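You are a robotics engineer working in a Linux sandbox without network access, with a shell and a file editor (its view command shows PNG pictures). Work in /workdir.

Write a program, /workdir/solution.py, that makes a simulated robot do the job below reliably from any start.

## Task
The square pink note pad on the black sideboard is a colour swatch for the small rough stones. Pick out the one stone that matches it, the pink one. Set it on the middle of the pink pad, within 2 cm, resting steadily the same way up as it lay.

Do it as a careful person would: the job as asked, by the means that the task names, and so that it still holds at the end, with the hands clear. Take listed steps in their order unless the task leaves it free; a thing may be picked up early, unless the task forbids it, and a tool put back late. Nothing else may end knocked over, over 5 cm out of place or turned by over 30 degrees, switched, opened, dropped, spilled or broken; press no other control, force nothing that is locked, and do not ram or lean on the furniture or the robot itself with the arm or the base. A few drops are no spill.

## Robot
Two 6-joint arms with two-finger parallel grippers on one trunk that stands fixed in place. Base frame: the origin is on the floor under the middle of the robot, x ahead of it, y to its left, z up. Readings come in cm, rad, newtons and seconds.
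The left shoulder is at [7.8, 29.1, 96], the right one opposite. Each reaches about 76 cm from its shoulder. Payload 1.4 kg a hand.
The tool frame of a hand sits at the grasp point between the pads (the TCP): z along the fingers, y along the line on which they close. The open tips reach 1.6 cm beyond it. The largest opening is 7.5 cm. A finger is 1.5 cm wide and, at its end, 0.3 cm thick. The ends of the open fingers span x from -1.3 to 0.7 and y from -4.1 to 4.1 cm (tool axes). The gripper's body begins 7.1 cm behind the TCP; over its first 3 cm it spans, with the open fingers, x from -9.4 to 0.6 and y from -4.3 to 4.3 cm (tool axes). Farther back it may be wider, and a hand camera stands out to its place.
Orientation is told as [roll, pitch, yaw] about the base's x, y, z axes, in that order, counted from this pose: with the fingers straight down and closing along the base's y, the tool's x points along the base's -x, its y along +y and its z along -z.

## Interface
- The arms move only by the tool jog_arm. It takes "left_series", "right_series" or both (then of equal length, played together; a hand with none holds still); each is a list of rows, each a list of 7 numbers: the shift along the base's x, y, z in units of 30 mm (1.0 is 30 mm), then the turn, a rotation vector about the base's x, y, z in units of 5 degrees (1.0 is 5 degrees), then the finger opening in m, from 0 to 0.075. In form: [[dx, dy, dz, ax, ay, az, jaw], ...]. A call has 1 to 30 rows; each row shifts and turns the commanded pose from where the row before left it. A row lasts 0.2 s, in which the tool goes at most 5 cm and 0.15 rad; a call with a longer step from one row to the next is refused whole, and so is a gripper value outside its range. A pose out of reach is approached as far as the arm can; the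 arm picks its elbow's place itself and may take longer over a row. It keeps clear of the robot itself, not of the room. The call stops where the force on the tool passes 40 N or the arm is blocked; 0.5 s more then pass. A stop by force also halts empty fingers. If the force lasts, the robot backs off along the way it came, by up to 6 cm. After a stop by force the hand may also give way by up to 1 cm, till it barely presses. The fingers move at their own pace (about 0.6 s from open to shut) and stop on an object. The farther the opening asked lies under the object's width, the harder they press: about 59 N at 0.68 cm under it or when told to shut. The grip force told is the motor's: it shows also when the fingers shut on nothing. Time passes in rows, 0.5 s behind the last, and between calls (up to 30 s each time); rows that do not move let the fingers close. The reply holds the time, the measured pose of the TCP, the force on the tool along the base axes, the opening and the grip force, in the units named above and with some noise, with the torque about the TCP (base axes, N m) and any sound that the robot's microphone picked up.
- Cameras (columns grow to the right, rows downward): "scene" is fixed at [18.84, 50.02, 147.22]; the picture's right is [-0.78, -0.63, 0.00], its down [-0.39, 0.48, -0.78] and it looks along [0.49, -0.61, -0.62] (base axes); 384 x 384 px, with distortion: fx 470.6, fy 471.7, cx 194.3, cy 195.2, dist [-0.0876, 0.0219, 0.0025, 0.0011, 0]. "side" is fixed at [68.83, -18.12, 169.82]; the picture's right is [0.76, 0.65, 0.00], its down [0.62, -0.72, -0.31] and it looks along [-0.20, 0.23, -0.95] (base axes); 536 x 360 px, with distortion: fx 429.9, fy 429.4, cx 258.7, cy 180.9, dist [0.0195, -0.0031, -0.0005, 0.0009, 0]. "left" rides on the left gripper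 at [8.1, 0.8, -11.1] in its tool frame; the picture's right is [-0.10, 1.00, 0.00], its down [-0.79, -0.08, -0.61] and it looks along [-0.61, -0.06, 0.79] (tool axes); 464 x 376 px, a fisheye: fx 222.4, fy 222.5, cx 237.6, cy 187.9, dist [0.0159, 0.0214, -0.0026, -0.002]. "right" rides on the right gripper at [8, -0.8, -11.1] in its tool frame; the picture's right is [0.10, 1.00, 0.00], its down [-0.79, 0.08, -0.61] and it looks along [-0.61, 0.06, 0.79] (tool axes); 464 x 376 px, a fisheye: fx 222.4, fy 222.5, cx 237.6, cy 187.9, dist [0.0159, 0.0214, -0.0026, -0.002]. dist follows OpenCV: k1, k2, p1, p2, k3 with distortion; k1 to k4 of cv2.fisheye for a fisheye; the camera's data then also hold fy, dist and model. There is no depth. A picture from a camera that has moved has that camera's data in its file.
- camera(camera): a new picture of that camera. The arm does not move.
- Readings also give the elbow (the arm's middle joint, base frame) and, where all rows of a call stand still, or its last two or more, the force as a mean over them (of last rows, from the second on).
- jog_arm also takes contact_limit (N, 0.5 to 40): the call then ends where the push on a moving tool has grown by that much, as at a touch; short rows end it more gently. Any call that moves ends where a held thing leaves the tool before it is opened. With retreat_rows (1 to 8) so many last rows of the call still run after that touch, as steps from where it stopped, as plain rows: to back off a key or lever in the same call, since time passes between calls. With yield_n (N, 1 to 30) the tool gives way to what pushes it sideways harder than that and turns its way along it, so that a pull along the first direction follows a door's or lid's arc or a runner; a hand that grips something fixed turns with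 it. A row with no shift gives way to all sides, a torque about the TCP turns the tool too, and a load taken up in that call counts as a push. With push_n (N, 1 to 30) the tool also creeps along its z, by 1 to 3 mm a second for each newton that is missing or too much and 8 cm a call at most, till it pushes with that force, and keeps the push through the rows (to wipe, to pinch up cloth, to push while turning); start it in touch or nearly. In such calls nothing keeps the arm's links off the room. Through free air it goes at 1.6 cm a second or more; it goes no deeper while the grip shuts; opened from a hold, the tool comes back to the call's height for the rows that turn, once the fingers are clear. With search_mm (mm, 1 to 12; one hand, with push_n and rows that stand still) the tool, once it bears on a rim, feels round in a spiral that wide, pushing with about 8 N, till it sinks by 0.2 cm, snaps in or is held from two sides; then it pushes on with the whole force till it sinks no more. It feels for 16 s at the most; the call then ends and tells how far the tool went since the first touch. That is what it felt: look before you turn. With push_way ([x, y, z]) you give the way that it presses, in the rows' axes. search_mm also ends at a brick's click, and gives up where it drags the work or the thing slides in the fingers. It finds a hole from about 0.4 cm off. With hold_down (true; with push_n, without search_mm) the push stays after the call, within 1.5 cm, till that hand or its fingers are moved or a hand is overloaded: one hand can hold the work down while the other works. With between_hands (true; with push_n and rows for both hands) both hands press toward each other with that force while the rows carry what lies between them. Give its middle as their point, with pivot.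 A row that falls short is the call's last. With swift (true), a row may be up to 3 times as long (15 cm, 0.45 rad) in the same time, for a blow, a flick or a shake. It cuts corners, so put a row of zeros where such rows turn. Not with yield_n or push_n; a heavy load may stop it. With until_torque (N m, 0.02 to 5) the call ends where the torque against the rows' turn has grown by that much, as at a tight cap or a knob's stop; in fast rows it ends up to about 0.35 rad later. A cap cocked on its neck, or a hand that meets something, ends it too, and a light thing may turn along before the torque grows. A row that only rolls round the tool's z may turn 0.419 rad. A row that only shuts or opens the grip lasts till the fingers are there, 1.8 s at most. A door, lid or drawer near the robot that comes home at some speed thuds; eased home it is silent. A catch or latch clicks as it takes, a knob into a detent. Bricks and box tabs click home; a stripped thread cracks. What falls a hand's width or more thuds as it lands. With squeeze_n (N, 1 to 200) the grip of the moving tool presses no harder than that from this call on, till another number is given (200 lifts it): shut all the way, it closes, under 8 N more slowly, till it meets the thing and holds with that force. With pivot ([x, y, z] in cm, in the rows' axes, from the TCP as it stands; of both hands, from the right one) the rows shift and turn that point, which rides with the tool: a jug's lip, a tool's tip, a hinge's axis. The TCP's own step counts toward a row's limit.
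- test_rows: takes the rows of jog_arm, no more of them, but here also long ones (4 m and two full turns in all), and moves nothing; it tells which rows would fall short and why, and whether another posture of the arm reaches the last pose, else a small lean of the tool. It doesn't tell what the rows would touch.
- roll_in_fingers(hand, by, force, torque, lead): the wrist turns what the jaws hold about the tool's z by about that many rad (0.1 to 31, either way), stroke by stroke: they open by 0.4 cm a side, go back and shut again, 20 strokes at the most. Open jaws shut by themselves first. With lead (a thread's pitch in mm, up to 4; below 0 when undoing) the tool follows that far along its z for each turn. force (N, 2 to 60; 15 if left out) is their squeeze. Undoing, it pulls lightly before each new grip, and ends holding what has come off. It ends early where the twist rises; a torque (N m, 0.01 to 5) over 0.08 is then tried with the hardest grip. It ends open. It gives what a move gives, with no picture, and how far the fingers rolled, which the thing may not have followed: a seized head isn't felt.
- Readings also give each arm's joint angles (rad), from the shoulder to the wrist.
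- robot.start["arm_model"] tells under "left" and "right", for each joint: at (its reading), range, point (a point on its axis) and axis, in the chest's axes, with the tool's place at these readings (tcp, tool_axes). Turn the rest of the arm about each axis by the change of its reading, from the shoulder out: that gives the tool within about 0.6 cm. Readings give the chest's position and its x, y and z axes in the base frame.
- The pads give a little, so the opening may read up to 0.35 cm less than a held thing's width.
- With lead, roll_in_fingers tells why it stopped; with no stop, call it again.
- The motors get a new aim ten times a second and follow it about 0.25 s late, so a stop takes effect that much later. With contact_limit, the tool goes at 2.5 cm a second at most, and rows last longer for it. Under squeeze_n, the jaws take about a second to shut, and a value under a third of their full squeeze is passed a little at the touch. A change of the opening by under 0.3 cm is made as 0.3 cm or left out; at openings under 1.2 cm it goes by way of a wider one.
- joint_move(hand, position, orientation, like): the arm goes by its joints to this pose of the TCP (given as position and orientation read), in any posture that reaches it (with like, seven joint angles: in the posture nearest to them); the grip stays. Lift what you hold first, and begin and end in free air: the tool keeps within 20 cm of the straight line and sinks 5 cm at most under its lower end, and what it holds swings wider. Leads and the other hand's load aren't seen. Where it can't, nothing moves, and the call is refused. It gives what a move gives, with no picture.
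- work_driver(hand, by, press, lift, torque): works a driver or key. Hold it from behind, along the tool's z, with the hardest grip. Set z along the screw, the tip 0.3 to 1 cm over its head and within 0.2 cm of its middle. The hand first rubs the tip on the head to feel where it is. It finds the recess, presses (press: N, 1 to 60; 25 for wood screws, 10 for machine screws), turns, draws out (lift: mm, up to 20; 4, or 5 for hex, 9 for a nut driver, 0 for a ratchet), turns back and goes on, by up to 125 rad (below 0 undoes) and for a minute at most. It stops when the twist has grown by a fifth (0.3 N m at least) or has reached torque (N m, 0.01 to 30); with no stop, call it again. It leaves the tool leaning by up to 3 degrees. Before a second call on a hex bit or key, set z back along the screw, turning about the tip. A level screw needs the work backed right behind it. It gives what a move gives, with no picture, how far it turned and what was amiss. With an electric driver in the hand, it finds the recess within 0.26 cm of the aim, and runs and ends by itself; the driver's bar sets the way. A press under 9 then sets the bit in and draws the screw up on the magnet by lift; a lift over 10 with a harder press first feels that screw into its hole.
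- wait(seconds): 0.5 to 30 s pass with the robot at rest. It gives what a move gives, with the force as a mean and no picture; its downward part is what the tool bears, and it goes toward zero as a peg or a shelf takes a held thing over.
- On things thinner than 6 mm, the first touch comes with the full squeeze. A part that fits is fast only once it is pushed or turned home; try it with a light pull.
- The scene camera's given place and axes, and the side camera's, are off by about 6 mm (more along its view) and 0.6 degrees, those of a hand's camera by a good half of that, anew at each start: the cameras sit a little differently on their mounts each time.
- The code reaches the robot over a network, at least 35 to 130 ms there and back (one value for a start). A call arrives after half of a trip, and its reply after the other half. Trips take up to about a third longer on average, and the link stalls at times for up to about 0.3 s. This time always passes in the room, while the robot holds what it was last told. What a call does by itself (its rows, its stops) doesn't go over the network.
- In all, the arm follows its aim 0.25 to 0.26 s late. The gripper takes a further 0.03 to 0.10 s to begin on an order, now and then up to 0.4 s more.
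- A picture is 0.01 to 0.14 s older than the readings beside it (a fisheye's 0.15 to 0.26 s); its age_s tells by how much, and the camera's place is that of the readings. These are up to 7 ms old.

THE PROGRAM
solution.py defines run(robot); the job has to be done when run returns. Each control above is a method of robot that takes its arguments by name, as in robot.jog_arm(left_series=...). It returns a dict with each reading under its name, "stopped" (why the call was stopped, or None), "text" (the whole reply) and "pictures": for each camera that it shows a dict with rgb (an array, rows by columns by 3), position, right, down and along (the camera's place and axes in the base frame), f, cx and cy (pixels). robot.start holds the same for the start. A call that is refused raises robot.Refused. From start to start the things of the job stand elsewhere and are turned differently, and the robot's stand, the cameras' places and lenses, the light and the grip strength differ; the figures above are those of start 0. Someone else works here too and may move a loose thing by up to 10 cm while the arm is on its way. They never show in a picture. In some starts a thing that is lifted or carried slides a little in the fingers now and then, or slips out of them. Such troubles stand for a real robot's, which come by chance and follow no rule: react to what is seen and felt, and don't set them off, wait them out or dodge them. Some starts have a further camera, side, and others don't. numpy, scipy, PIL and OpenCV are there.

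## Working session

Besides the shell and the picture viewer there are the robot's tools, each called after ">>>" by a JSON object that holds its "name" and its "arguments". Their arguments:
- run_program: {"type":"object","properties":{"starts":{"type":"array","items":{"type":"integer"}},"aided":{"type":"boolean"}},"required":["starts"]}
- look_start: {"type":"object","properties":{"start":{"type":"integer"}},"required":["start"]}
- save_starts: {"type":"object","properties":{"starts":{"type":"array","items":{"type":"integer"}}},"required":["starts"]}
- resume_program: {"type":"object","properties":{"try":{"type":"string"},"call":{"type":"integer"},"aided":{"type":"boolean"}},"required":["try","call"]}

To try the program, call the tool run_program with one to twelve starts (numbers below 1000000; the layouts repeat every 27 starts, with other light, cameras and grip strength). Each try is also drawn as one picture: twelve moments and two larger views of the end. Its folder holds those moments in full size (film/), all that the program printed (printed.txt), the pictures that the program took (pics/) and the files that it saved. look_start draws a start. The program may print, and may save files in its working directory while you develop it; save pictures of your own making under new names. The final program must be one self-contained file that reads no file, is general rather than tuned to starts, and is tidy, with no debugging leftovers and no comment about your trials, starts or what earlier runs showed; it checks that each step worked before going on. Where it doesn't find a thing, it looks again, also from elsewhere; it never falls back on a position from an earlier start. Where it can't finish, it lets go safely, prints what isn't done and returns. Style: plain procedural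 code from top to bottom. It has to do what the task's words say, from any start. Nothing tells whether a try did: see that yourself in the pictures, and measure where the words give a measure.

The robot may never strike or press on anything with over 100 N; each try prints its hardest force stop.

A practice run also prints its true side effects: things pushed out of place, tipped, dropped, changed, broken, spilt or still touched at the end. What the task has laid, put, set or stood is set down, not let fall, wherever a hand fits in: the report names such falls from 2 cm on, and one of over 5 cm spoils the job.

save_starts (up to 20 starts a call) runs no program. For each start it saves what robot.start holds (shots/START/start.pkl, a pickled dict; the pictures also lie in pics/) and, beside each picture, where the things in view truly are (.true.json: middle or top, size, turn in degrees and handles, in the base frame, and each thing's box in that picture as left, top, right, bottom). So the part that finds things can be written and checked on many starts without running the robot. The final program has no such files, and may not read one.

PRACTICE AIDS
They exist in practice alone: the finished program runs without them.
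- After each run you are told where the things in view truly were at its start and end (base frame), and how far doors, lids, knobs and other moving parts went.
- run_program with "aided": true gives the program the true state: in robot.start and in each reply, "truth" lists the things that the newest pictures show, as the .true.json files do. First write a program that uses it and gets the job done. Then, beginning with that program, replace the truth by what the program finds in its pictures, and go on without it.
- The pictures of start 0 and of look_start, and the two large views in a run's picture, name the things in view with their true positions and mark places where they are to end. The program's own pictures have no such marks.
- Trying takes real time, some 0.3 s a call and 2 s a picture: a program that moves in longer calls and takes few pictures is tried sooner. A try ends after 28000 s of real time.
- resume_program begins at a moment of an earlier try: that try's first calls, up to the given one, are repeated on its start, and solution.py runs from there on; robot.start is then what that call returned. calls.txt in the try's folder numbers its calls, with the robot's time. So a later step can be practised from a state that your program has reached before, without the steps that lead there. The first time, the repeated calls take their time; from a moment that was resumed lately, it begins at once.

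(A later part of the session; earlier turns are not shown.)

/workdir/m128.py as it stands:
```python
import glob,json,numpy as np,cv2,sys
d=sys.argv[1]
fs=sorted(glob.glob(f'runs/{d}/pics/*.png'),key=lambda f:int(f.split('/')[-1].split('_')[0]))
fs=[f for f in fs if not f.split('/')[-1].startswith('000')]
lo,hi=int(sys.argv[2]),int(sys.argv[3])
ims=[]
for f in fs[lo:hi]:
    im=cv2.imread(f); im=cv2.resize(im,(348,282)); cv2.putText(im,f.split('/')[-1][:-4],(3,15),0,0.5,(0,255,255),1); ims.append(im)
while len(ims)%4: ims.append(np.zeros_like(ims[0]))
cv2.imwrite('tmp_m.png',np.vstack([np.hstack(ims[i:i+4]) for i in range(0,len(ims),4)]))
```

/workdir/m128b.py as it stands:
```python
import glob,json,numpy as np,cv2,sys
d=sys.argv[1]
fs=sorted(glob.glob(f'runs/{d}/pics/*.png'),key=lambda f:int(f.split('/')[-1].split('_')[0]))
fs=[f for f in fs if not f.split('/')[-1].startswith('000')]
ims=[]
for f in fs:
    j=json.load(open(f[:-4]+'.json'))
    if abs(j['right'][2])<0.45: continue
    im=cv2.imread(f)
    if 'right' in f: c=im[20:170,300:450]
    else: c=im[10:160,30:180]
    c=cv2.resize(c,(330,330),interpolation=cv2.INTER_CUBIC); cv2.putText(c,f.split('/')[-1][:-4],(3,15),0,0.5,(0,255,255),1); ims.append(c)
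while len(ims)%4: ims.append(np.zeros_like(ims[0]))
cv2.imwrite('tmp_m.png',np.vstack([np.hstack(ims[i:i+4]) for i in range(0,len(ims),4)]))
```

```bash
cd /workdir && cat solution.py | head -520
```

```text
"""Takes the pink stone out of its dish and sets it on the middle of the pink note pad.

Lengths are in cm, headings and tilts in degrees. A pose is a pair (position, axes) with the
tool's axes as columns. A tilt counts from the fingers pointing straight down.
"""
from types import SimpleNamespace

import cv2
import numpy as np
from scipy import ndimage
from scipy.interpolate import griddata
from scipy.optimize import least_squares
from scipy.spatial.transform import Rotation

HANDS = ("left", "right")
UP = np.array([0.0, 0.0, 1.0])
FINGERS_DOWN = np.diag([-1.0, 1.0, -1.0])

# How far the readings may be from the truth (one standard deviation).
JOINT_DOUBT = np.radians([1.0, 3.0, 4.0, 4.0, 3.0, 3.0])
REST_DOUBT = 0.5  # of the fingertips' place, with the arm drawn in
PLAY_DOUBT = np.radians(0.15)  # of the first joint, anew at each stop
MOUNT_DOUBT = np.r_[np.radians([0.35] * 3), 0.35, 0.35, 0.6]
TOP_HEIGHT, TOP_DOUBT = 84.0, 8.0  # of a sideboard, before it has been measured

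PINK = np.array([0.5, 0.24])  # log(R * B / G^2) and log(R / B)
PALEST_PINK = 0.18
# The least pinkness and the least share of its own brightness within a patch, and its worst mismatch.
PAD_LIMITS = PALEST_PINK, 0.5, 0.8
STONE_LIMITS = 0.26, 0.35, 0.35

SHOULDER = np.eye(6)[1]  # picks out the joint that lowers the arm
SHOULDER_LEAD = np.radians(0.85)  # how far friction makes it trail its command
SKID = 0.3  # how far the fingertips slide outwards while they feel for a surface
ELBOW_SLACK = 0.5  # how much of the arm's full stretch is left unused

WORK_TILT = 50  # any flatter, and the hand's camera hangs lower than the fingertips
PAD_TILT = 58  # flatter fingers hold more surely; at the pad, the camera hangs clear of the sideboard
ASTRAY = 12.5  # a stone dropped this far from its first place may have left its dish
ASTRAY_TILT, ASTRAY_YAW = 46, 40  # it is then taken across the pad, which the hand's camera has to clear
MOST_TIP = 13  # the stone may be set down tipped by this much and still settles as it lay
GRIP_BACK = 0.65  # slanting fingers cross the stone's middle this far beyond the grasp point
WIDE_OPEN = 6.0
FINGER_ROOM = 0.6  # on each side of the stone; wider fingers would land on its neighbours
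SQUEEZE = 12  # N
RIM_LIFT = 4.5  # takes the stone and the fingertips over the rim of a shallow dish
LEAST_GRIP = 0.75  # of the stone's width; a narrower grip has caught only an edge of it
MOST_GIVE = 0.2  # a grip whose width changes by more has let the stone turn in it
MOST_SHORT = 2.0  # a hand that ends farther short of the pad's middle hands over to the other
PAD_ROOM = 7.5  # from the pad's middle, a stone lies this far to be clear of it
NEAR_ENOUGH = 1.4  # to the pad's middle: 2 cm are asked, less the error of measuring
OVER = 122, -42  # set down with this yaw and tilt, the stone gets a quarter turn over
SPUN = -58, PAD_TILT  # and with these it is only spun round, so that it goes over in another direction next
TURNS = OVER, SPUN, SPUN, OVER, SPUN, SPUN, OVER, SPUN
HOLD_BACK = 1.5  # turned like that, the wide hand may meet the dish; it then stays so far short of the pad's middle
SAME_FACE = 0.67  # the likeness of the markings from which on the same face counts as up
ROUNDS = 30


# ---------------------------------------------------------------- geometry

def unit(vectors):
    return vectors / np.linalg.norm(vectors, axis=-1, keepdims=True)


def capped(vector, most):
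    return vector * most / max(np.linalg.norm(vector), most)


def turn(vector):
    return cv2.Rodrigues(np.asarray(vector, float))[0]


def level(heading):
    return turn(UP * np.radians(heading))[:, 0]


def tool_axes(heading, tilt, roll=0):
    return Rotation.from_euler("ZYZ", [heading, -tilt, -roll], degrees=True).as_matrix() @ FINGERS_DOWN


def arm_shape(start, hand):
    model = start["arm_model"][hand]
    chest, chest_axes = np.array(start["chest position"]), np.array(start["chest axes"])
    points = chest + np.array(model["point"]) @ chest_axes
    roll_way = np.array(model["axis"][6]) @ chest_axes
    base, shoulder, _, elbow, wrist, bow, roll = points
    cross = roll + roll_way * (roll_way @ (bow - roll))
    tcp = chest + np.array(model["tcp"]) @ chest_axes
    return SimpleNamespace(
        base=np.r_[base[:2], shoulder[2]], shoulder=np.linalg.norm((shoulder - base)[:2]),
        upper=np.linalg.norm(elbow - shoulder), fore=np.linalg.norm(wrist - elbow),
        wrist=np.linalg.norm(cross - wrist), cross=np.array(model["tool_axes"]) @ chest_axes @ (cross - tcp))


def rest_pose(arm):
    return arm.base + [20, 0, 6], tool_axes(0, 0)


def before_arm(arm, place):
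    """Whether a place lies ahead of an arm and roughly within its reach."""
    return place[0] > arm.base[0] + 15 and np.linalg.norm(place - arm.base) < 85


def posture(arm, pose):
    """The six joint axes at this pose of the tool, and how much farther the arm could stretch."""
    position, axes = pose
    cross = position + axes @ arm.cross
    out = unit((cross - arm.base) * [1, 1, 0])
    side = np.cross(UP, out)
    link = unit(axes[:, 2] - side * (side @ axes[:, 2]))
    wrist = cross - arm.wrist * link
    shoulder = arm.base + arm.shoulder * out
    span = np.linalg.norm(wrist - shoulder)
    line = (wrist - shoulder) / span
    along = min((span ** 2 + arm.upper ** 2 - arm.fore ** 2) / (2 * span), arm.upper)
    elbow = shoulder + along * line + np.sqrt(arm.upper ** 2 - along ** 2) * np.cross(line, side)
    return SimpleNamespace(points=[arm.base, shoulder, elbow, wrist, cross, cross],
                           ways=[UP, side, side, side, np.cross(side, link), axes[:, 2]],
                           elbow=elbow, out=out, slack=arm.upper + arm.fore - span)


def drawn_in(arm, pose):
    """The pose, drawn towards the arm's base as far as it takes to keep the elbow bent."""
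    joints = posture(arm, pose)
    return pose[0] - max(0.0, ELBOW_SLACK - joints.slack) * joints.out, pose[1]


def bend(joints, angles, pose):
    """Where a frame that rides on the hand gets to when the joints turn by these angles."""
    position, axes = pose
    for point, way, angle in zip(joints.points[::-1], joints.ways[::-1], angles[::-1]):
        rotation = turn(way * angle)
        position, axes = point + rotation @ (position - point), rotation @ axes
    return position, axes


def swung_up(arm, pose, by):
    """Where the tool gets to when the shoulder alone lifts it by so much."""
    joints = posture(arm, pose)
    return bend(joints, -by / np.linalg.norm((pose[0] - joints.points[1])[:2]) * SHOULDER, pose)


def backed(pose, by):
    """The pose, drawn back along the fingers."""
    return pose[0] - by * pose[1][:, 2], pose[1]


def pixel_rays(picture, pixels):
    """Unit rays through these pixels, in the camera's axes."""
    focus = np.array([picture["f"], picture.get("fy", picture["f"])])
    flat = (np.asarray(pixels, float) - [picture["cx"], picture["cy"]]) / focus
    dist = np.array(picture.get("dist", np.zeros(5)), float)
    if picture.get("model") != "fisheye":
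        flat = cv2.undistortPoints(flat[:, None], np.eye(3), dist)[:, 0]
        return unit(np.c_[flat, np.ones(len(flat))])
    angle = radius = np.linalg.norm(flat, axis=1) + 1e-9
    for _ in range(8):
        angle = radius / np.polyval(np.r_[dist[3::-1], 1], angle ** 2)
    return np.c_[flat * (np.sin(angle) / radius)[:, None], np.cos(angle)]


def all_rays(picture):
    shape = picture["rgb"].shape[:2]
    return pixel_rays(picture, np.indices(shape)[::-1].reshape(2, -1).T).reshape(*shape, 3)


def meet_level(camera, rays, height):
    """Where a camera's rays meet the level plane at this height."""
    position, axes = camera
    rays = rays @ axes.T
    return position + rays * (position[2] - height) / np.maximum(-rays[..., 2:], 1e-3)


# ---------------------------------------------------------------- pictures

def colours(picture):
    """How pink, how warm and how bright each pixel is, the first two against the picture's cast."""
    rgb = cv2.GaussianBlur(picture["rgb"].astype(np.float32), (0, 0), 0.8)
    red, green, blue = np.moveaxis(np.log(rgb + 8), 2, 0)
    plain = (rgb.max(axis=2) < 245) & (rgb.min(axis=2) >= min(25, np.median(rgb.min(axis=2))))
    pink, warm = red + blue - 2 * green, red - blue
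    return pink - np.median(pink[plain]), warm - np.median(warm[plain]), rgb[..., 0]


def outline(mask):
    """The pixels round the largest piece of a mask."""
    pieces = cv2.findContours(mask.astype(np.uint8), cv2.RETR_EXTERNAL, cv2.CHAIN_APPROX_NONE)[0]
    return max(pieces, key=cv2.contourArea)[:, 0]


def peak(score):
    return np.array(np.unravel_index(score.argmax(), score.shape)[::-1])


def cut_short(patch, hidden):
    return (ndimage.binary_dilation(patch, iterations=2) & hidden).any()


def pink_patches(picture, least_pink, least_bright, worst_match, hidden=False):
    """Outlines of the pink patches, less their mirror image in the gloss, the best match first."""
    pink, warm, bright = colours(picture)
    pink = np.where(hidden, 0, pink)
    bleached = np.interp(bright, [235, 250], [1.0, 0.4])
    mask = (pink > least_pink * bleached) & (warm < 0.8 * pink + 0.2) & (bright > 20)
    labels, _ = ndimage.label(ndimage.binary_opening(mask, np.ones((3, 3))))
    patches = []
    for label in np.flatnonzero(np.bincount(labels.ravel()) >= 20)[1:]:
        patch = labels == label
        around = ndimage.binary_dilation(patch, iterations=4) & ~ndimage.binary_dilation(patch, iterations=2)
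        patch &= bright > least_bright * np.percentile(bright[patch], 80)
        off_tint = np.linalg.norm([np.median(pink[patch]), np.median(warm[patch])] - PINK)
        dimness = max(0.0, 0.6 - np.median(bright[patch]) / np.median(bright))
        mismatch = off_tint + max(0.0, np.percentile(pink[around], 75)) + dimness / 2
        if cut_short(patch, hidden):  # its surround tells nothing then, so the tint has to be the truer
            mismatch = 2.2 * off_tint
        pixels = outline(patch)
        if mismatch < worst_match and pixels.min() > 0 and (pixels < np.array(patch.shape[::-1]) - 1).all():
            patches.append((mismatch, pixels))
    return [pixels for _, pixels in sorted(patches, key=lambda patch: patch[0])]


def pad_insets(rays, camera, pad, shine, reach):
    """How far inside the pad's top each pixel's ray passes, and inside the pad with its mirror image.

    Both maps are shifted, by so many pixels at most, to where the picture shines pinkest.
    """
    offsets = [(meet_level(camera, rays, pad[2] - depth) - pad[:3]) @ turn(UP * pad[3]) for depth in (0, 1, 2)]
    insets = pad[4] / 2 - np.abs(np.array(offsets)[..., :2]).max(axis=3)
    top, whole = insets[0], insets.max(axis=0)
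    template = np.float32(top > 0) - ((-1.5 < whole) & (whole < 0))
    if not template.any():
        return top, whole
    match = cv2.matchTemplate(np.pad(shine, reach, "edge"), template, cv2.TM_CCORR)
    return [ndimage.shift(inset, peak(match)[::-1] - reach, order=0, mode="nearest") for inset in (top, whole)]


def traced(picture, middle, radius):
    """The outline of a roundish thing, given roughly its middle and its radius in pixels."""
    size, reach = 80, 2.2
    zoom = size / (2 * reach * radius)
    spans = np.linalg.norm(np.indices((size, size)) - size / 2, axis=0) / (zoom * radius)
    seeds = np.select([spans < 0.7, spans < 1.2, spans < 1.8], [cv2.GC_FGD, cv2.GC_PR_FGD, cv2.GC_PR_BGD], cv2.GC_BGD)
    for _ in range(2):
        crop = cv2.warpAffine(picture["rgb"], np.c_[zoom * np.eye(2), size / 2 - zoom * middle], (size, size),
                              flags=cv2.INTER_CUBIC, borderMode=cv2.BORDER_REPLICATE)
        labels = cv2.grabCut(crop, seeds.astype(np.uint8), None, None, None, 3, cv2.GC_INIT_WITH_MASK)[0]
        inside = ndimage.binary_opening(np.isin(labels, [cv2.GC_FGD, cv2.GC_PR_FGD]), iterations=3)
        pixels = middle + (outline(inside) - size / 2) / zoom
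        middle = pixels.mean(axis=0)
    return pixels


def completed(picture, pixels, hidden, radius):
    """An outline, traced anew about the disc that fits it best if the hidden region has cut it short."""
    cover = cv2.fillPoly(np.float32(hidden) - 1, [pixels], 1)
    if not cut_short(cover > 0, hidden):
        return pixels
    disc = cv2.getStructuringElement(cv2.MORPH_ELLIPSE, (2 * round(radius) + 1,) * 2)
    return traced(picture, peak(cv2.filter2D(cover, -1, np.float32(disc))), radius)


def rim_score(bright, inside, radius, scale):
    """How well each pixel inside a region is the middle of a disc that is sharply darker than its surround."""
    slopes = np.array(np.gradient(np.log(bright + 8))) * scale * inside
    steepness = np.linalg.norm(slopes, axis=0) + 1e-6
    slopes *= np.clip(steepness / 0.3 - 1, 0, 1) / steepness
    reach = int(1.6 * radius * scale) + 1
    ways = np.mgrid[-reach:reach + 1, -reach:reach + 1] / scale
    spans = np.linalg.norm(ways, axis=0) + 1e-6
    ring = np.exp(-((spans - radius) / 0.35) ** 2)
    return inside * sum(cv2.filter2D(slope, -1, way / spans * ring / ring.sum()) for slope, way in zip(slopes, ways))


def stone_patches(picture, camera, pad, radius):
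    """Outlines of what may be the stone, given the pad's place.

    Beside the pad it shows by its colour. On the pad, pink on pink, it shows by the sharp dark rim
    round its foot.
    """
    pink, _, bright = colours(picture)
    pinkish = (pink > PALEST_PINK) & (bright > 20)
    rays = all_rays(picture)
    scale = picture["f"] / np.linalg.norm(pad[:3] - camera[0])
    inset, whole = pad_insets(rays, camera, pad, pinkish * bright, int(2.5 * scale))
    top, hidden = inset > 0.5, whole > -0.3
    if pinkish[top].sum() <= top.sum() / 2:
        return pink_patches(picture, *STONE_LIMITS)
    found = [completed(picture, pixels, hidden, radius * scale)
             for pixels in pink_patches(picture, *STONE_LIMITS, hidden)]
    score = pinkish * rim_score(bright, top, radius, scale)
    if score.max() > 0.1:
        column, row = foot = peak(score)
        ray, up = rays[row, column], UP @ camera[1]
        middle = foot + 0.35 * radius * scale * (up - ray * (up @ ray))[:2]
        found.insert(0 if score.max() > 0.2 else len(found), traced(picture, middle, radius * scale))
    return found


def face_on(rays, camera):
    """An outline as seen along its middle: that view's axes (sideways, up, ahead) and its points."""
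    ahead = unit(rays.mean(axis=0))
    sideways = unit(np.cross(ahead, UP @ camera[1]))
    frame = np.array([sideways, np.cross(sideways, ahead), ahead])
    points = rays @ frame.T
    return frame, (points[:, :2] / points[:, 2:]).astype(np.float32)


def stone_shape(rays, camera, height):
    """Takes an outline for that of a stone whose middle is at this height, if its size allows."""
    frame, points = face_on(rays, camera)
    hull = cv2.moments(cv2.convexHull(points))
    if cv2.contourArea(points) <= 0.7 * hull["m00"]:
        return None
    ray = unit(np.array([hull["m10"], hull["m01"], hull["m00"]]) @ frame)
    place = meet_level(camera, ray, height)
    distance = np.linalg.norm(place - camera[0])
    short, long = sorted(distance * np.array(cv2.minAreaRect(points)[1]))
    if not (short > 1.2 and 1.8 < long < 5.5):
        return None
    return SimpleNamespace(guess=place, ray=ray, doubt=0.15, width=distance * np.ptp(points[:, 0]),
                           radius=distance * np.sqrt(hull["m00"] / np.pi))


def pad_shape(rays, camera, height):
    """Takes an outline for that of a square pad whose top is at this height, if its size allows.

    The pad is told by planes through the camera that graze its far and side edges, since
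    its flanks and their mirror image blur the near ones.
    """
    frame, points = face_on(rays, camera)
    top = meet_level(camera, rays, height)[:, :2].astype(np.float32)
    middle, sides, yaw = cv2.minAreaRect(top)
    width = np.ptp(points[:, 0]) * np.linalg.norm(np.r_[middle, height] - camera[0])
    whole = cv2.contourArea(points) > 0.78 * cv2.contourArea(cv2.convexHull(points))
    if not (whole and 5.5 < width < 14 and min(sides) > 4.5):
        return None
    angles = np.linspace(0, np.pi, 9)
    ways = np.c_[np.cos(angles), np.sin(angles)]
    planes = unit(np.c_[ways, -(points @ ways.T).max(axis=0)] @ frame)
    return SimpleNamespace(guess=np.r_[middle, height, np.radians(yaw), min(sides)], planes=planes, doubt=0.12)


def pad_corners(pad):
    angles = pad[3] + np.pi / 4 + np.pi / 2 * np.arange(4)
    return pad[:3] + pad[4] / np.sqrt(2) * np.c_[np.cos(angles), np.sin(angles), np.zeros(4)]


def markings(picture, camera, stone):
    """A map of the fine light and dark marks on a stone's top, from a picture taken above it."""
    spots = (meet_level(camera, all_rays(picture), stone[2] + 0.6) - stone)[..., :2]
    near = np.abs(spots).max(axis=2) < 3.5
    shades = np.log(picture["rgb"][near, 0] + 8.0)
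    chart = griddata(spots[near], shades, tuple(np.mgrid[-3:3:91j, -3:3:91j]), fill_value=shades.mean())
    return (ndimage.gaussian_filter(chart, 0.6) - ndimage.gaussian_filter(chart, 2.7)).astype(np.float32)


def likeness(first, second):
    """How well the middle of one such map matches the other, turned, scaled and shifted to suit. The most is 1."""
    middle = first[30:-30, 30:-30]
    disc = cv2.getStructuringElement(cv2.MORPH_ELLIPSE, middle.shape)
    warps = (cv2.getRotationMatrix2D((45, 45), angle, zoom)
             for angle in range(0, 360, 5) for zoom in np.geomspace(0.82, 1.22, 5))
    charts = (cv2.warpAffine(second, warp, second.shape, flags=cv2.INTER_CUBIC)[13:-13, 13:-13] for warp in warps)
    return max(np.nanmax(cv2.matchTemplate(chart, middle, cv2.TM_CCOEFF_NORMED, mask=disc)) for chart in charts)


# ---------------------------------------------------------------- where things are

def new_rig(robot):
    """All that is known: the readings, the commands, and the unknowns with the sights that fix them."""
    start = robot.start
    rig = SimpleNamespace(
        robot=robot, reading=start, arms={hand: arm_shape(start, hand) for hand in HANDS},
        fixed_cameras=[camera for camera in ("scene", "side") if camera in start["pictures"]],
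        jaw={hand: min(start[hand + "_gripper_width"], 7.5) for hand in HANDS},
        prior={}, value={}, sights=[], misfit=0.0, latest={},
        failures=0, turns=0, stalls=0, home=None, grip=None, upset=False)
    rig.command = {hand: read_pose(rig, hand) for hand in HANDS}
    for camera in rig.fixed_cameras:
        add_unknown(rig, camera, np.zeros(6), MOUNT_DOUBT)
    for hand in HANDS:
        add_unknown(rig, hand, np.zeros(6), 0.55 * MOUNT_DOUBT)
        add_unknown(rig, hand + " joints", np.zeros(6), JOINT_DOUBT)
    return rig


def add_unknown(rig, key, guess, doubt):
    rig.prior[key] = np.array([guess, doubt], float)
    rig.value[key] = np.array(guess, float)


def where(rig, name):
    return rig.value[rig.latest[name]][:3]


def new_place(rig, name, guess, height_doubt=1.0, spread=20.0):
    """Begins anew on a thing's place. Its height and size are kept once they have been measured."""
    doubt = np.array([spread, spread, TOP_DOUBT, 0.5, 1.5][:len(guess)])
    if sum(sight.key[0] == name for sight in rig.sights) > 2:
        doubt[2] = height_doubt
        if name == "pad":
            guess[4], doubt[2], doubt[4] = rig.value[rig.latest[name]][4], 0.1, 0.1
    rig.latest[name] = (name, len(rig.prior))
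    add_unknown(rig, rig.latest[name], guess, doubt)


def stone_radius(rig):
    return np.median([sight.radius for sight in rig.sights if sight.key[0] == "stone"])


def off_middle(rig, place):
    return np.linalg.norm((place - where(rig, "pad"))[:2])


def on_pad(rig, place):
    return off_middle(rig, place) < 0.56 * rig.value[rig.latest["pad"]][4]


def read_pose(rig, hand):
    axes = Rotation.from_euler("xyz", rig.reading[hand + "_orientation"]).as_matrix() @ FINGERS_DOWN
    return np.array(rig.reading[hand + "_position"], float), axes


def true_pose(rig, hand):
    pose = read_pose(rig, hand)
    return bend(posture(rig.arms[hand], pose), rig.value[hand + " joints"], pose)


def as_read(rig, hand, pose):
    """What the readings show when the tool truly has this pose."""
    return bend(posture(rig.arms[hand], pose), -rig.value[hand + " joints"], pose)


def true_camera(view, value):
    (position, axes), mount = view.pose, value[view.camera]
    pose = position + axes @ mount[3:], axes @ turn(mount[:3])
    if not view.joints:
        return pose
    play = np.r_[value[view.key], np.zeros(5)][:6]
    return bend(view.joints, value[view.camera + " joints"] + play, pose)


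def sight_errors(sight, value):
    """How far a sight is from what these values would show, in standard deviations."""
    position, axes = true_camera(sight.view, value)
    thing = value[sight.key]
    distance = np.linalg.norm(thing[:3] - position)
    if sight.key[0] == "stone":
        return (unit(thing - position) @ axes - sight.ray) / np.hypot(sight.doubt / distance, 0.002)
    gaps = unit(pad_corners(thing) - position) @ axes @ sight.planes.T
    return gaps.max(axis=0) / np.hypot(sight.doubt / distance, 0.004)


def adjust(rig, sights):
    """The joint offsets, camera mounts and places that fit these sights best, and the misfit left."""
    means, doubts = np.hstack(list(rig.prior.values()))
    cuts = np.cumsum([prior.shape[1] for prior in rig.prior.values()])[:-1]
    rest = {hand: (posture(arm, rest_pose(arm)), rest_pose(arm)) for hand, arm in rig.arms.items()}

    def values(steps):
        return dict(zip(rig.prior, np.split(means + doubts * steps, cuts)))

    def errors(steps):
        value = values(steps)
        at_rest = [bend(joints, value[hand + " joints"], pose)[0] - pose[0] for hand, (joints, pose) in rest.items()]
        seen = [sight_errors(sight, value) for sight in sights]
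        return np.concatenate([steps, np.ravel(at_rest) / REST_DOUBT, *seen])

    fit = least_squares(errors, (np.hstack([rig.value[key] for key in rig.prior]) - means) / doubts,
                        ftol=1e-3, max_nfev=20)
    return values(fit.x), 2 * fit.cost


def note_sight(rig, name, sight, sought):
    """Adds a sight, and tells whether it counts as one of the thing.

    One that does not fit the earlier ones is dropped. If the thing was sought, and not just glimpsed
    in passing, it is then taken to have moved and gets a new place, to be measured anew.
    """
    if name not in rig.latest:
        new_place(rig, name, sight.guess)
    sight.key = rig.latest[name]
    value, misfit = adjust(rig, rig.sights + [sight])
    if misfit < rig.misfit + (50 if sought else 15):
        rig.sights.append(sight)
        rig.value, rig.misfit = value, misfit
        return True
    if sought:
        new_place(rig, name, sight.guess)
    return sought


def take_view(rig, camera, picture=None):
    picture = picture or rig.robot.camera(camera=camera)["pictures"][camera]
    pose = np.array(picture["position"]), np.array([picture["right"], picture["down"], picture["along"]]).T
    view = SimpleNamespace(camera=camera, picture=picture, pose=pose, joints=None, key=("view", len(rig.prior)))
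    if camera in HANDS:
        view.tool, view.jaw = read_pose(rig, camera), rig.jaw[camera]
        view.joints = posture(rig.arms[camera], view.tool)
        rolled = abs(view.tool[1][2, 1]) > 0.4  # the wrist then sags in another way
        play = JOINT_DOUBT / 2 if rolled else [PLAY_DOUBT]
        add_unknown(rig, view.key, np.zeros(len(play)), play)
    return view


def behind_fingers(view, rays):
    """Whether the hand that bears the camera may hide some of these rays."""
    if not view.joints:
        return False
    (position, axes), (tool, tool_frame) = view.pose, view.tool
    origin, rays = (position - tool) @ tool_frame, rays @ axes.T @ tool_frame
    crossing = origin + rays * (origin[0] - 0.7) / np.maximum(-rays[:, :1], 1e-3)
    aside, along = np.abs(crossing[:, 1]), crossing[:, 2]
    return ((along < 2.2) & (aside < 6) & ((aside > view.jaw / 2 - 0.5) | (along < -2))).any()


def pink_in_fingers(view):
    """Whether what shows between the fingertips is pink."""
    (position, axes), (tool, tool_frame) = view.pose, view.tool
```

```bash
cd /workdir && sed -n 520,940p solution.py
```

```text
    (position, axes), (tool, tool_frame) = view.pose, view.tool
    way = (tool + tool_frame @ [0.3, 0, 0.6] - position) @ axes
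    between = all_rays(view.picture) @ unit(way) > np.cos(1.0 / np.linalg.norm(way))
    return np.percentile(colours(view.picture)[0][between], 75) > STONE_LIMITS[0]


def outlines(rig, view, name):
    """What may be the stone or the pad in a view, the likeliest first."""
    if name == "pad":
        return pink_patches(view.picture, *PAD_LIMITS)
    if "stone" not in rig.latest:
        return pink_patches(view.picture, *STONE_LIMITS)
    return stone_patches(view.picture, true_camera(view, rig.value), rig.value[rig.latest["pad"]], stone_radius(rig))


def spot(rig, view, name, within=14.0, sought=True):
    """Looks for the stone or the pad in a view, so far from its last place at most, and notes the sight.

    What shows close to the last place goes first.
    """
    camera = true_camera(view, rig.value)
    last = where(rig, name) if name in rig.latest else None
    shape_of = stone_shape if name == "stone" else pad_shape
    sights = []
    for pixels in outlines(rig, view, name):
        rays = pixel_rays(view.picture, pixels)
        sight = shape_of(rays, camera, TOP_HEIGHT if last is None else last[2])
        if sight is None or behind_fingers(view, rays):
            continue
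        sight.view, sight.shift = view, 0.0 if last is None else np.linalg.norm(sight.guess[:3] - last)
        if sight.shift < within and any(before_arm(arm, sight.guess[:3]) for arm in rig.arms.values()):
            sights.append(sight)
    return bool(sights) and note_sight(rig, name, min(sights, key=lambda sight: sight.shift > 3.5), sought)

# ---------------------------------------------------------------- moves

def jog(rig, hand, poses, still=2, **options):
    """Commands the hand through these poses. Tells whether it got through them."""
    rows, jaw = [], [rig.jaw[hand] / 100]
    position, axes = rig.command[hand]
    for next_position, next_axes in poses:
        shift = capped(next_position - position, 4.8)
        rotation = capped(Rotation.from_matrix(next_axes @ axes.T).as_rotvec(), 0.145)
        rows.append((shift / 3).tolist() + (np.degrees(rotation) / 5).tolist() + jaw)
        position, axes = position + shift, turn(rotation) @ axes
    rig.reading = rig.robot.jog_arm(**{hand + "_series": rows + [[0.0] * 6 + jaw] * still}, **options)
    through = not rig.reading["stopped"] and "out of reach" not in rig.reading["text"]
    rig.command[hand] = (position, axes) if through else read_pose(rig, hand)
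    return through


def move(rig, hand, pose, step=2.0):
    """Goes straight to a true pose. The shoulder's command leads by as much as the joint trails it."""
    arm = rig.arms[hand]
    start, start_axes = read_pose(rig, hand)
    end, end_axes = as_read(rig, hand, pose)
    rotation = Rotation.from_matrix(end_axes @ start_axes.T).as_rotvec()
    count = int(np.clip(max(np.linalg.norm(end - start) / step, np.linalg.norm(rotation) / 0.06) + 1, 2, 28))
    poses, elbow = [], posture(arm, (start, start_axes)).elbow
    for share in (1 - np.cos(np.linspace(0, np.pi, count + 1)[1:])) / 2:
        between = drawn_in(arm, (start + share * (end - start), turn(share * rotation) @ start_axes))
        joints = posture(arm, between)
        poses.append(bend(joints, SHOULDER_LEAD * np.sign(elbow[2] - joints.elbow[2]) * SHOULDER, between))
        elbow = joints.elbow
    return jog(rig, hand, poses)


def settle(rig, hand, pose, step=1.5, close=0.3):
    """Goes to a true pose and takes up what the soft joints leave. Tells whether it got near."""
    position, axes = pose
    lead = np.zeros(3)
    for _ in range(4):
        move(rig, hand, (position + lead, axes), step)
        miss = position - true_pose(rig, hand)[0]
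        if rig.reading["stopped"] or not close < np.linalg.norm(miss) < 3:
            break
        lead = capped(lead + 0.8 * miss, 2.5)
    return not rig.reading["stopped"] and np.linalg.norm(miss) < close + 0.5


def rise(rig, hand, by):
    return settle(rig, hand, swung_up(rig.arms[hand], true_pose(rig, hand), by), close=0.5)


def touch_down(rig, hand, pose, above=2.0):
    """Lowers the tool till it rests on something, as is due at this pose. Tells how much higher it did.

    The forces read are too rough to feel a touch, but the tool then stops following its command.
    The shoulder alone does the lowering, so that no other joint's friction can feign that.
    """
    arm = rig.arms[hand]
    settle(rig, hand, swung_up(arm, pose, above), 0.7)
    if true_pose(rig, hand)[0][2] > pose[0][2] + above + 1:
        return np.inf
    first_height = height = read_pose(rig, hand)[0][2]
    free_lag = 2.4
    while not rig.reading["stopped"] and rig.command[hand][0][2] > as_read(rig, hand, pose)[0][2] - 5.5:
        jog(rig, hand, [swung_up(arm, rig.command[hand], -0.45)], still=3)
        last_height, height = height, read_pose(rig, hand)[0][2]
        lag = height - rig.command[hand][0][2]
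        if height < min(last_height - 0.25, first_height - 0.7):
            free_lag = max(lag, 0.0)
        elif lag > max(free_lag, 1.0) + 0.9:
            jog(rig, hand, [swung_up(arm, rig.command[hand], lag - free_lag + 0.6)])
            return true_pose(rig, hand)[0][2] - pose[0][2]
    return np.inf


def set_jaw(rig, hand, opening):
    rig.jaw[hand] = opening
    jog(rig, hand, [], still=7, squeeze_n=SQUEEZE)


def heading_to(rig, hand, place):
    x, y, _ = place - rig.arms[hand].base
    return np.degrees(np.arctan2(y, x))


def least_tilt(rig, hand, place, tilt=0, roll=0, yaw=0):
    """The tilt, from the given one on, at which the hand reaches a place. Above 75 it does not."""
    arm, heading = rig.arms[hand], heading_to(rig, hand, place) + yaw
    while tilt <= 75 and posture(arm, as_read(rig, hand, (place, tool_axes(heading, tilt, roll)))).slack < ELBOW_SLACK:
        tilt += 1
    return tilt


def within_reach(rig, hand, place, tilt, towards):
    """Draws a place, at its height, towards another one till the hand reaches it at this tilt."""
    for drawn in np.linspace(place, np.r_[towards[:2], place[2]], 300):
        if least_tilt(rig, hand, drawn, tilt) == tilt:
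            break
    return drawn


def pose_by(rig, hand, place, back, above, tilt, swing=0, roll=0, yaw=0):
    """A pose that faces a place from so far back and above.

    It is swung inwards about the arm's base, and yawed to the left about the place.
    """
    base = rig.arms[hand].base
    heading, roll = heading_to(rig, hand, place) - swing * np.sign(base[1]), roll * np.sign(base[1])
    position = base + np.linalg.norm((place - base)[:2]) * level(heading) - back * level(heading + yaw)
    position[2] = place[2] + above
    return position, tool_axes(heading + yaw, least_tilt(rig, hand, position, tilt, roll, yaw), roll)


def park(rig, hand):
    """Draws a hand back before its own shoulder, clear of the furniture and of the other arm."""
    base = rig.arms[hand].base
    position, axes = true_pose(rig, hand)
    if np.linalg.norm(position - rest_pose(rig.arms[hand])[0]) < 3:
        return
    if position[2] < base[2] + 2:
        move(rig, hand, (np.r_[position[:2] - 4 * level(heading_to(rig, hand, position))[:2], base[2] + 3], axes))
    move(rig, hand, rest_pose(rig.arms[hand]))


# ---------------------------------------------------------------- the job

def search(rig, hand, name):
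    """Looks for a thing anywhere: round about with the hand's camera, then with the fixed ones."""
    base = rig.arms[hand].base
    for heading in np.array([35, 15, 55, -5]) * -np.sign(base[1]):
        move(rig, hand, (base + 36 * level(heading) + 9 * UP, tool_axes(heading, 45)))
        view = take_view(rig, hand)
        if name == "stone":
            spot(rig, view, "pad", sought=False)
        if spot(rig, view, name, np.inf):
            return
    park(rig, hand)
    if not any(spot(rig, take_view(rig, camera), name, np.inf) for camera in rig.fixed_cameras):
        raise RuntimeError(f"the {name} is not to be seen")


def measure(rig, hand, name, stations):
    """Looks at a thing from these stations in turn, and anew if it has moved or none of them shows it.

    A station is given as for pose_by. The last sight from one is returned.
    """
    for extra in range(5):
        key, sight = rig.latest[name], None
        for back, above, tilt, swing, roll, yaw in stations:
            rig.jaw[hand] = WIDE_OPEN / 2 if roll else WIDE_OPEN
            pose = pose_by(rig, hand, where(rig, name), back + extra, above + extra, tilt, swing, roll, yaw)
            move(rig, hand, pose)
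            view = take_view(rig, hand)
            if name == "stone" and (roll or above > 12 or off_middle(rig, where(rig, "stone")) > 9):
                spot(rig, view, "pad", sought=False)
            sought = not (sight and on_pad(rig, where(rig, name)))  # from low down, pink on pink can deceive
            if spot(rig, view, name, sought=sought):
                sight = rig.sights[-1]
            elif sought:
                search(rig, hand, name)
                move(rig, hand, pose)
            if name == "pad":
                spot(rig, view, "stone", sought=False)
            if rig.latest[name] != key:
                break
        if rig.latest[name] == key and (sight or astray(rig)):  # a rim may hide it from all of them
            return sight or rig.sights[-1]
    raise RuntimeError(f"the {name} cannot be made out well enough")


def survey(rig, hand):
    """Measures the stone and the pad from high up. A stone at the pad's edge would spoil its outline."""
    measure(rig, hand, "stone", [(15, 17, 30, 0, 0, 0)])
    if not 2.5 < off_middle(rig, where(rig, "stone")) < 9:
        measure(rig, hand, "pad", [(9, 14, 36, 0, 0, 0)])


def top_face(rig, hand):
    """Rolls the wrist to bring its camera right over the stone, and maps the face that lies up."""
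    view = measure(rig, hand, "stone", [(-2, 7, 40, 8, 105, 0)]).view
    return markings(view.picture, true_camera(view, rig.value), where(rig, "stone"))


def jaw_width(rig, hand):
    return rig.reading[hand + "_gripper_width"]


def holds(rig, hand):
    slipped = "left the tool" in (rig.reading["stopped"] or "")
    return rig.jaw[hand] == 0 and 1.2 < jaw_width(rig, hand) < 4.6 and not slipped


def astray(rig):
    """Whether the stone has dropped on the way. It may then lie at the dish's rim, or partly under it."""
    stone = where(rig, "stone")
    return rig.upset and np.linalg.norm((stone - rig.home)[:2]) > ASTRAY and not on_pad(rig, stone)


def yaw_homewards(rig, hand):
    """The yaw that faces the stone's first place, as far as the hand reaches, and so the rim between them."""
    stone = where(rig, "stone")
    x, y, _ = (rig.home - stone) @ turn(UP * np.radians(heading_to(rig, hand, stone)))
    wanted = np.clip(np.degrees(np.arctan2(y, x)), -ASTRAY_YAW, ASTRAY_YAW) * (1, 0, 0.5)[rig.failures % 3]
    reached = (yaw for yaw in np.linspace(wanted, 0, 21)
               if least_tilt(rig, hand, stone + 0.7 * UP, ASTRAY_TILT, yaw=yaw) == ASTRAY_TILT)
    return next(reached, 0)


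def pick(rig, hand):
    """Takes the stone low by its sides. Tells whether the fingers have it."""
    stray = astray(rig)
    yaw = yaw_homewards(rig, hand) if stray else 0
    stations = [(8, 12, 30, 16, 0, 0), (0, 8, WORK_TILT, 9, 0, 0), (0, 7.5, WORK_TILT, 0, 0, 0)]
    if yaw:
        stations.append((1, 7.5, WORK_TILT, 0, 0, yaw))
    width = measure(rig, hand, "stone", stations).width
    stone, opening = where(rig, "stone"), width + 2 * FINGER_ROOM
    if rig.home is None:
        rig.home = stone
    if on_pad(rig, stone):  # with no neighbours about, the fingers can reach well round it
        tilt, back, opening = PAD_TILT, SKID, 2 * stone_radius(rig) + 3.5 * FINGER_ROOM
    else:
        tilt = ASTRAY_TILT if stray else WORK_TILT - 8 * (rig.failures % 3)  # steeper fingers need less room
        back = GRIP_BACK if stray or rig.failures else GRIP_BACK + SKID  # too far back, it is squeezed out
    tilt = least_tilt(rig, hand, stone + 0.7 * UP, tilt, yaw=yaw)
    if tilt > 75:
        raise RuntimeError("the stone lies out of reach")
    pose = pose_by(rig, hand, stone, back, 0.7, tilt, yaw=yaw)
    rig.jaw[hand] = opening
    if stray:  # going in and out along their own line, the fingers pass under a rim
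        settle(rig, hand, backed(swung_up(rig.arms[hand], pose, 1.0), 3.5), 1.0)
    if touch_down(rig, hand, pose, 1.0 if stray else 2.0) < 1.1:
        set_jaw(rig, hand, 0)
        position, axes = true_pose(rig, hand)
        rig.grip = SimpleNamespace(pose=(position, axes), tilt=tilt, width=jaw_width(rig, hand), stray=stray,
                                   offset=(stone - position) @ axes * [1, 0, 1])
        least = LEAST_GRIP - 0.1 * rig.failures  # a stone that stands on its edge gives no wider grip
        if not holds(rig, hand) or rig.grip.width < least * min(width, 2 * stone_radius(rig)):
            set_jaw(rig, hand, opening)
    if stray:
        move(rig, hand, backed(true_pose(rig, hand), 3.0), 0.7)
    return holds(rig, hand)


def turned_landing(rig, hand):
    """The tool's pose that sets the stone on the pad with its next turn, if this hand reaches it."""
    pad, arm = where(rig, "pad"), rig.arms[hand]
    heading = heading_to(rig, hand, pad)
    yaw, tilt = TURNS[rig.turns % len(TURNS)]
    axes = tool_axes(heading - yaw * np.sign(arm.base[1]), tilt)
    place = pad + 2.1 * UP - axes @ rig.grip.offset
    short = max(HOLD_BACK if rig.stalls else 0, ELBOW_SLACK - posture(arm, as_read(rig, hand, (place, axes))).slack)
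    return (place - short * level(heading), axes) if short < MOST_SHORT else None


def landing(rig, hand):
    """The tool's pose that sets the stone on the pad's middle.

    If this hand cannot get near enough, the stone goes beside the pad, for the other hand to take on.
    """
    pad, grip = where(rig, "pad"), rig.grip
    heading = heading_to(rig, hand, pad)
    aim = pad + 1.7 * UP - tool_axes(heading, grip.tilt) @ grip.offset * [1, 1, 0] - SKID * level(heading)
    place = within_reach(rig, hand, aim, grip.tilt + MOST_TIP, rig.arms[hand].base)
    if np.linalg.norm(place - aim) > MOST_SHORT:
        beside = aim - UP + PAD_ROOM * unit((grip.pose[0] - aim) * [1, 1, 0])
        place = within_reach(rig, hand, beside, grip.tilt + 3, grip.pose[0])
    return pose_by(rig, hand, place, 0, 0, grip.tilt)


def set_down(rig, hand):
    """Lowers the stone at the pad, with a turn if another face than at first is up. Tells whether it rests."""
    turned = turned_landing(rig, hand) if rig.upset and not rig.grip.stray and rig.stalls < 3 else None
    if rig.upset and not turned and off_middle(rig, where(rig, "stone")) < NEAR_ENOUGH:
        raise RuntimeError("the hand has no room to turn the stone back over")
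    rests = touch_down(rig, hand, turned or landing(rig, hand)) < 1.6
    if turned and holds(rig, hand):
        rig.turns += rests
        rig.stalls += not rests
    return rests and holds(rig, hand)


def deliver(rig, hand):
    """Carries the stone low to the pad, wherever that lies by then, and lowers it. Tells whether it rests."""
    origin = rig.grip.pose[0]
    height = origin[2] + RIM_LIFT
    if not rise(rig, hand, height - true_pose(rig, hand)[0][2]) or not holds(rig, hand):
        return False
    for _ in range(4):
        key = rig.latest["pad"]
        above = within_reach(rig, hand, np.r_[where(rig, "pad")[:2], height], WORK_TILT + 3, origin)
        if not settle(rig, hand, pose_by(rig, hand, above, 0, 0, WORK_TILT), 1.3, 0.8) or not holds(rig, hand):
            return False
        view = take_view(rig, hand)
        if not pink_in_fingers(view):
            return False
        if not spot(rig, view, "pad"):
            height += 2
        elif rig.latest["pad"] == key:
            return set_down(rig, hand)
    return False


def put_back(rig, hand):
    """Lowers the stone again where it was taken from."""
    above = swung_up(rig.arms[hand], rig.grip.pose, RIM_LIFT)
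    rise(rig, hand, max(above[0][2] - true_pose(rig, hand)[0][2], 0))
    move(rig, hand, above, 1.0)
    if holds(rig, hand):
        touch_down(rig, hand, rig.grip.pose)


def let_go(rig, hand):
    if rig.jaw[hand] == 0:
        set_jaw(rig, hand, max(jaw_width(rig, hand), 2.5) + 2.5 * FINGER_ROOM)
    rise(rig, hand, 6)


def transfer(rig, hand):
    """One try at bringing the stone to the pad. It ends with the hand open and lifted."""
    picked = pick(rig, hand)
    stone = where(rig, "stone")
    if picked and not deliver(rig, hand) and holds(rig, hand):
        put_back(rig, hand)
    if not holds(rig, hand) or abs(jaw_width(rig, hand) - rig.grip.width) > MOST_GIVE:
        rig.upset = True  # another face may now be up
    rig.failures = 0 if picked else rig.failures + 1
    if picked:
        position, axes = true_pose(rig, hand)
        stone = np.r_[(position + axes @ rig.grip.offset)[:2], stone[2]]
    if on_pad(rig, stone):
        stone = np.r_[stone[:2], where(rig, "pad")[2] + 0.9]
        new_place(rig, "pad", rig.value[rig.latest["pad"]].copy(), spread=0.5)  # a touch may have shifted it
    new_place(rig, "stone", stone, 0.3 if holds(rig, hand) else 0.6)
    let_go(rig, hand)


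def done(rig):
    return not rig.upset and off_middle(rig, where(rig, "stone")) < NEAR_ENOUGH


def hands_by_fitness(rig):
    """Both hands, the one that reaches the stone better first. A stone astray is best taken from the pad's side."""
    stone = where(rig, "stone")
    side = (stone + where(rig, "pad")) / 2 if astray(rig) else stone
    return sorted(HANDS, key=lambda hand: (least_tilt(rig, hand, stone + 0.7 * UP, WORK_TILT),
                                           np.linalg.norm(side - rig.arms[hand].base)))


def do_job(rig):
    for name in ("pad", "stone"):
        views = (take_view(rig, camera, rig.robot.start["pictures"][camera]) for camera in rig.fixed_cameras)
        if not any(spot(rig, view, name) for view in views):
            park(rig, "right")
            search(rig, "left", name)
    hand = first_face = None
    for _ in range(ROUNDS):
        best, other = hands_by_fitness(rig)
        if hand != best:
            hand = best
            park(rig, other)
            survey(rig, hand)
        if first_face is None:
            first_face = top_face(rig, hand)
        elif rig.upset and not astray(rig):
            rig.upset = likeness(first_face, top_face(rig, hand)) < SAME_FACE
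        if done(rig):
            return
        transfer(rig, hand)
        survey(rig, hand)
        if done(rig):
            return
    raise RuntimeError(f"the stone lies {off_middle(rig, where(rig, 'stone')):.1f} cm from the pad's middle"
                       + (", and maybe not the way up that it lay" if rig.upset else ""))


def run(robot):
    rig = new_rig(robot)
    try:
        do_job(rig)
    except Exception as trouble:  # whatever it is, the hands still have to let go and draw back
        print("Not done: the pink stone is not set on the pad as asked;", trouble)
    for hand in HANDS:
        if holds(rig, hand):
            put_back(rig, hand)
            let_go(rig, hand)
        park(rig, hand)
```

```bash
cd /workdir && for d in runs/046_start137 runs/046_start144; do echo == $d; ls $d; cat $d/printed.txt; ls $d/pics/*.png | wc -l; head -5 $d/calls.txt; grep -i -n -E "thud|left the|slip|sound" $d/calls.txt | head; done; for d in runs/046_*; do echo $d $(wc -l < $d/calls.txt) $(ls $d/pics/*.png | wc -l); done
```

```text
== runs/046_start137
calls.txt
film
film.png
pics
printed.txt
solution.py
67
1 3.0 s jog_arm
2 7.9 s jog_arm
3 8.0 s camera
4 11.9 s jog_arm
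5 12.0 s camera
== runs/046_start144
calls.txt
film
film.png
pics
printed.txt
solution.py
31
1 2.5 s jog_arm
2 7.3 s jog_arm
3 7.5 s camera
4 11.6 s jog_arm
5 11.7 s camera
runs/046_start136 48 13
runs/046_start137 401 67
runs/046_start138 46 13
runs/046_start139 46 13
runs/046_start140 54 13
runs/046_start141 58 13
runs/046_start142 49 13
runs/046_start143 50 13
runs/046_start144 159 31
runs/046_start145 60 13
runs/046_start146 54 13
runs/046_start147 54 13
```

```bash
cd /workdir && python m128.py 046_start137 0 20 && cp tmp_m.png tmp_137a.png && python m128b.py 046_start137 && cp tmp_m.png tmp_137b.png && python m128.py 046_start144 0 28 && cp tmp_m.png tmp_144a.png && python m128b.py 046_start144 && cp tmp_m.png tmp_144b.png; ls -la tmp_1*.png
```

```text
-rw-r--r-- 1 agent agent 3210847 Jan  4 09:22 tmp_137a.png
-rw-r--r-- 1 agent agent  721982 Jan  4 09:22 tmp_137b.png
-rw-r--r-- 1 agent agent 4219794 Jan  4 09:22 tmp_144a.png
-rw-r--r-- 1 agent agent  309142 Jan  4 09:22 tmp_144b.png
```

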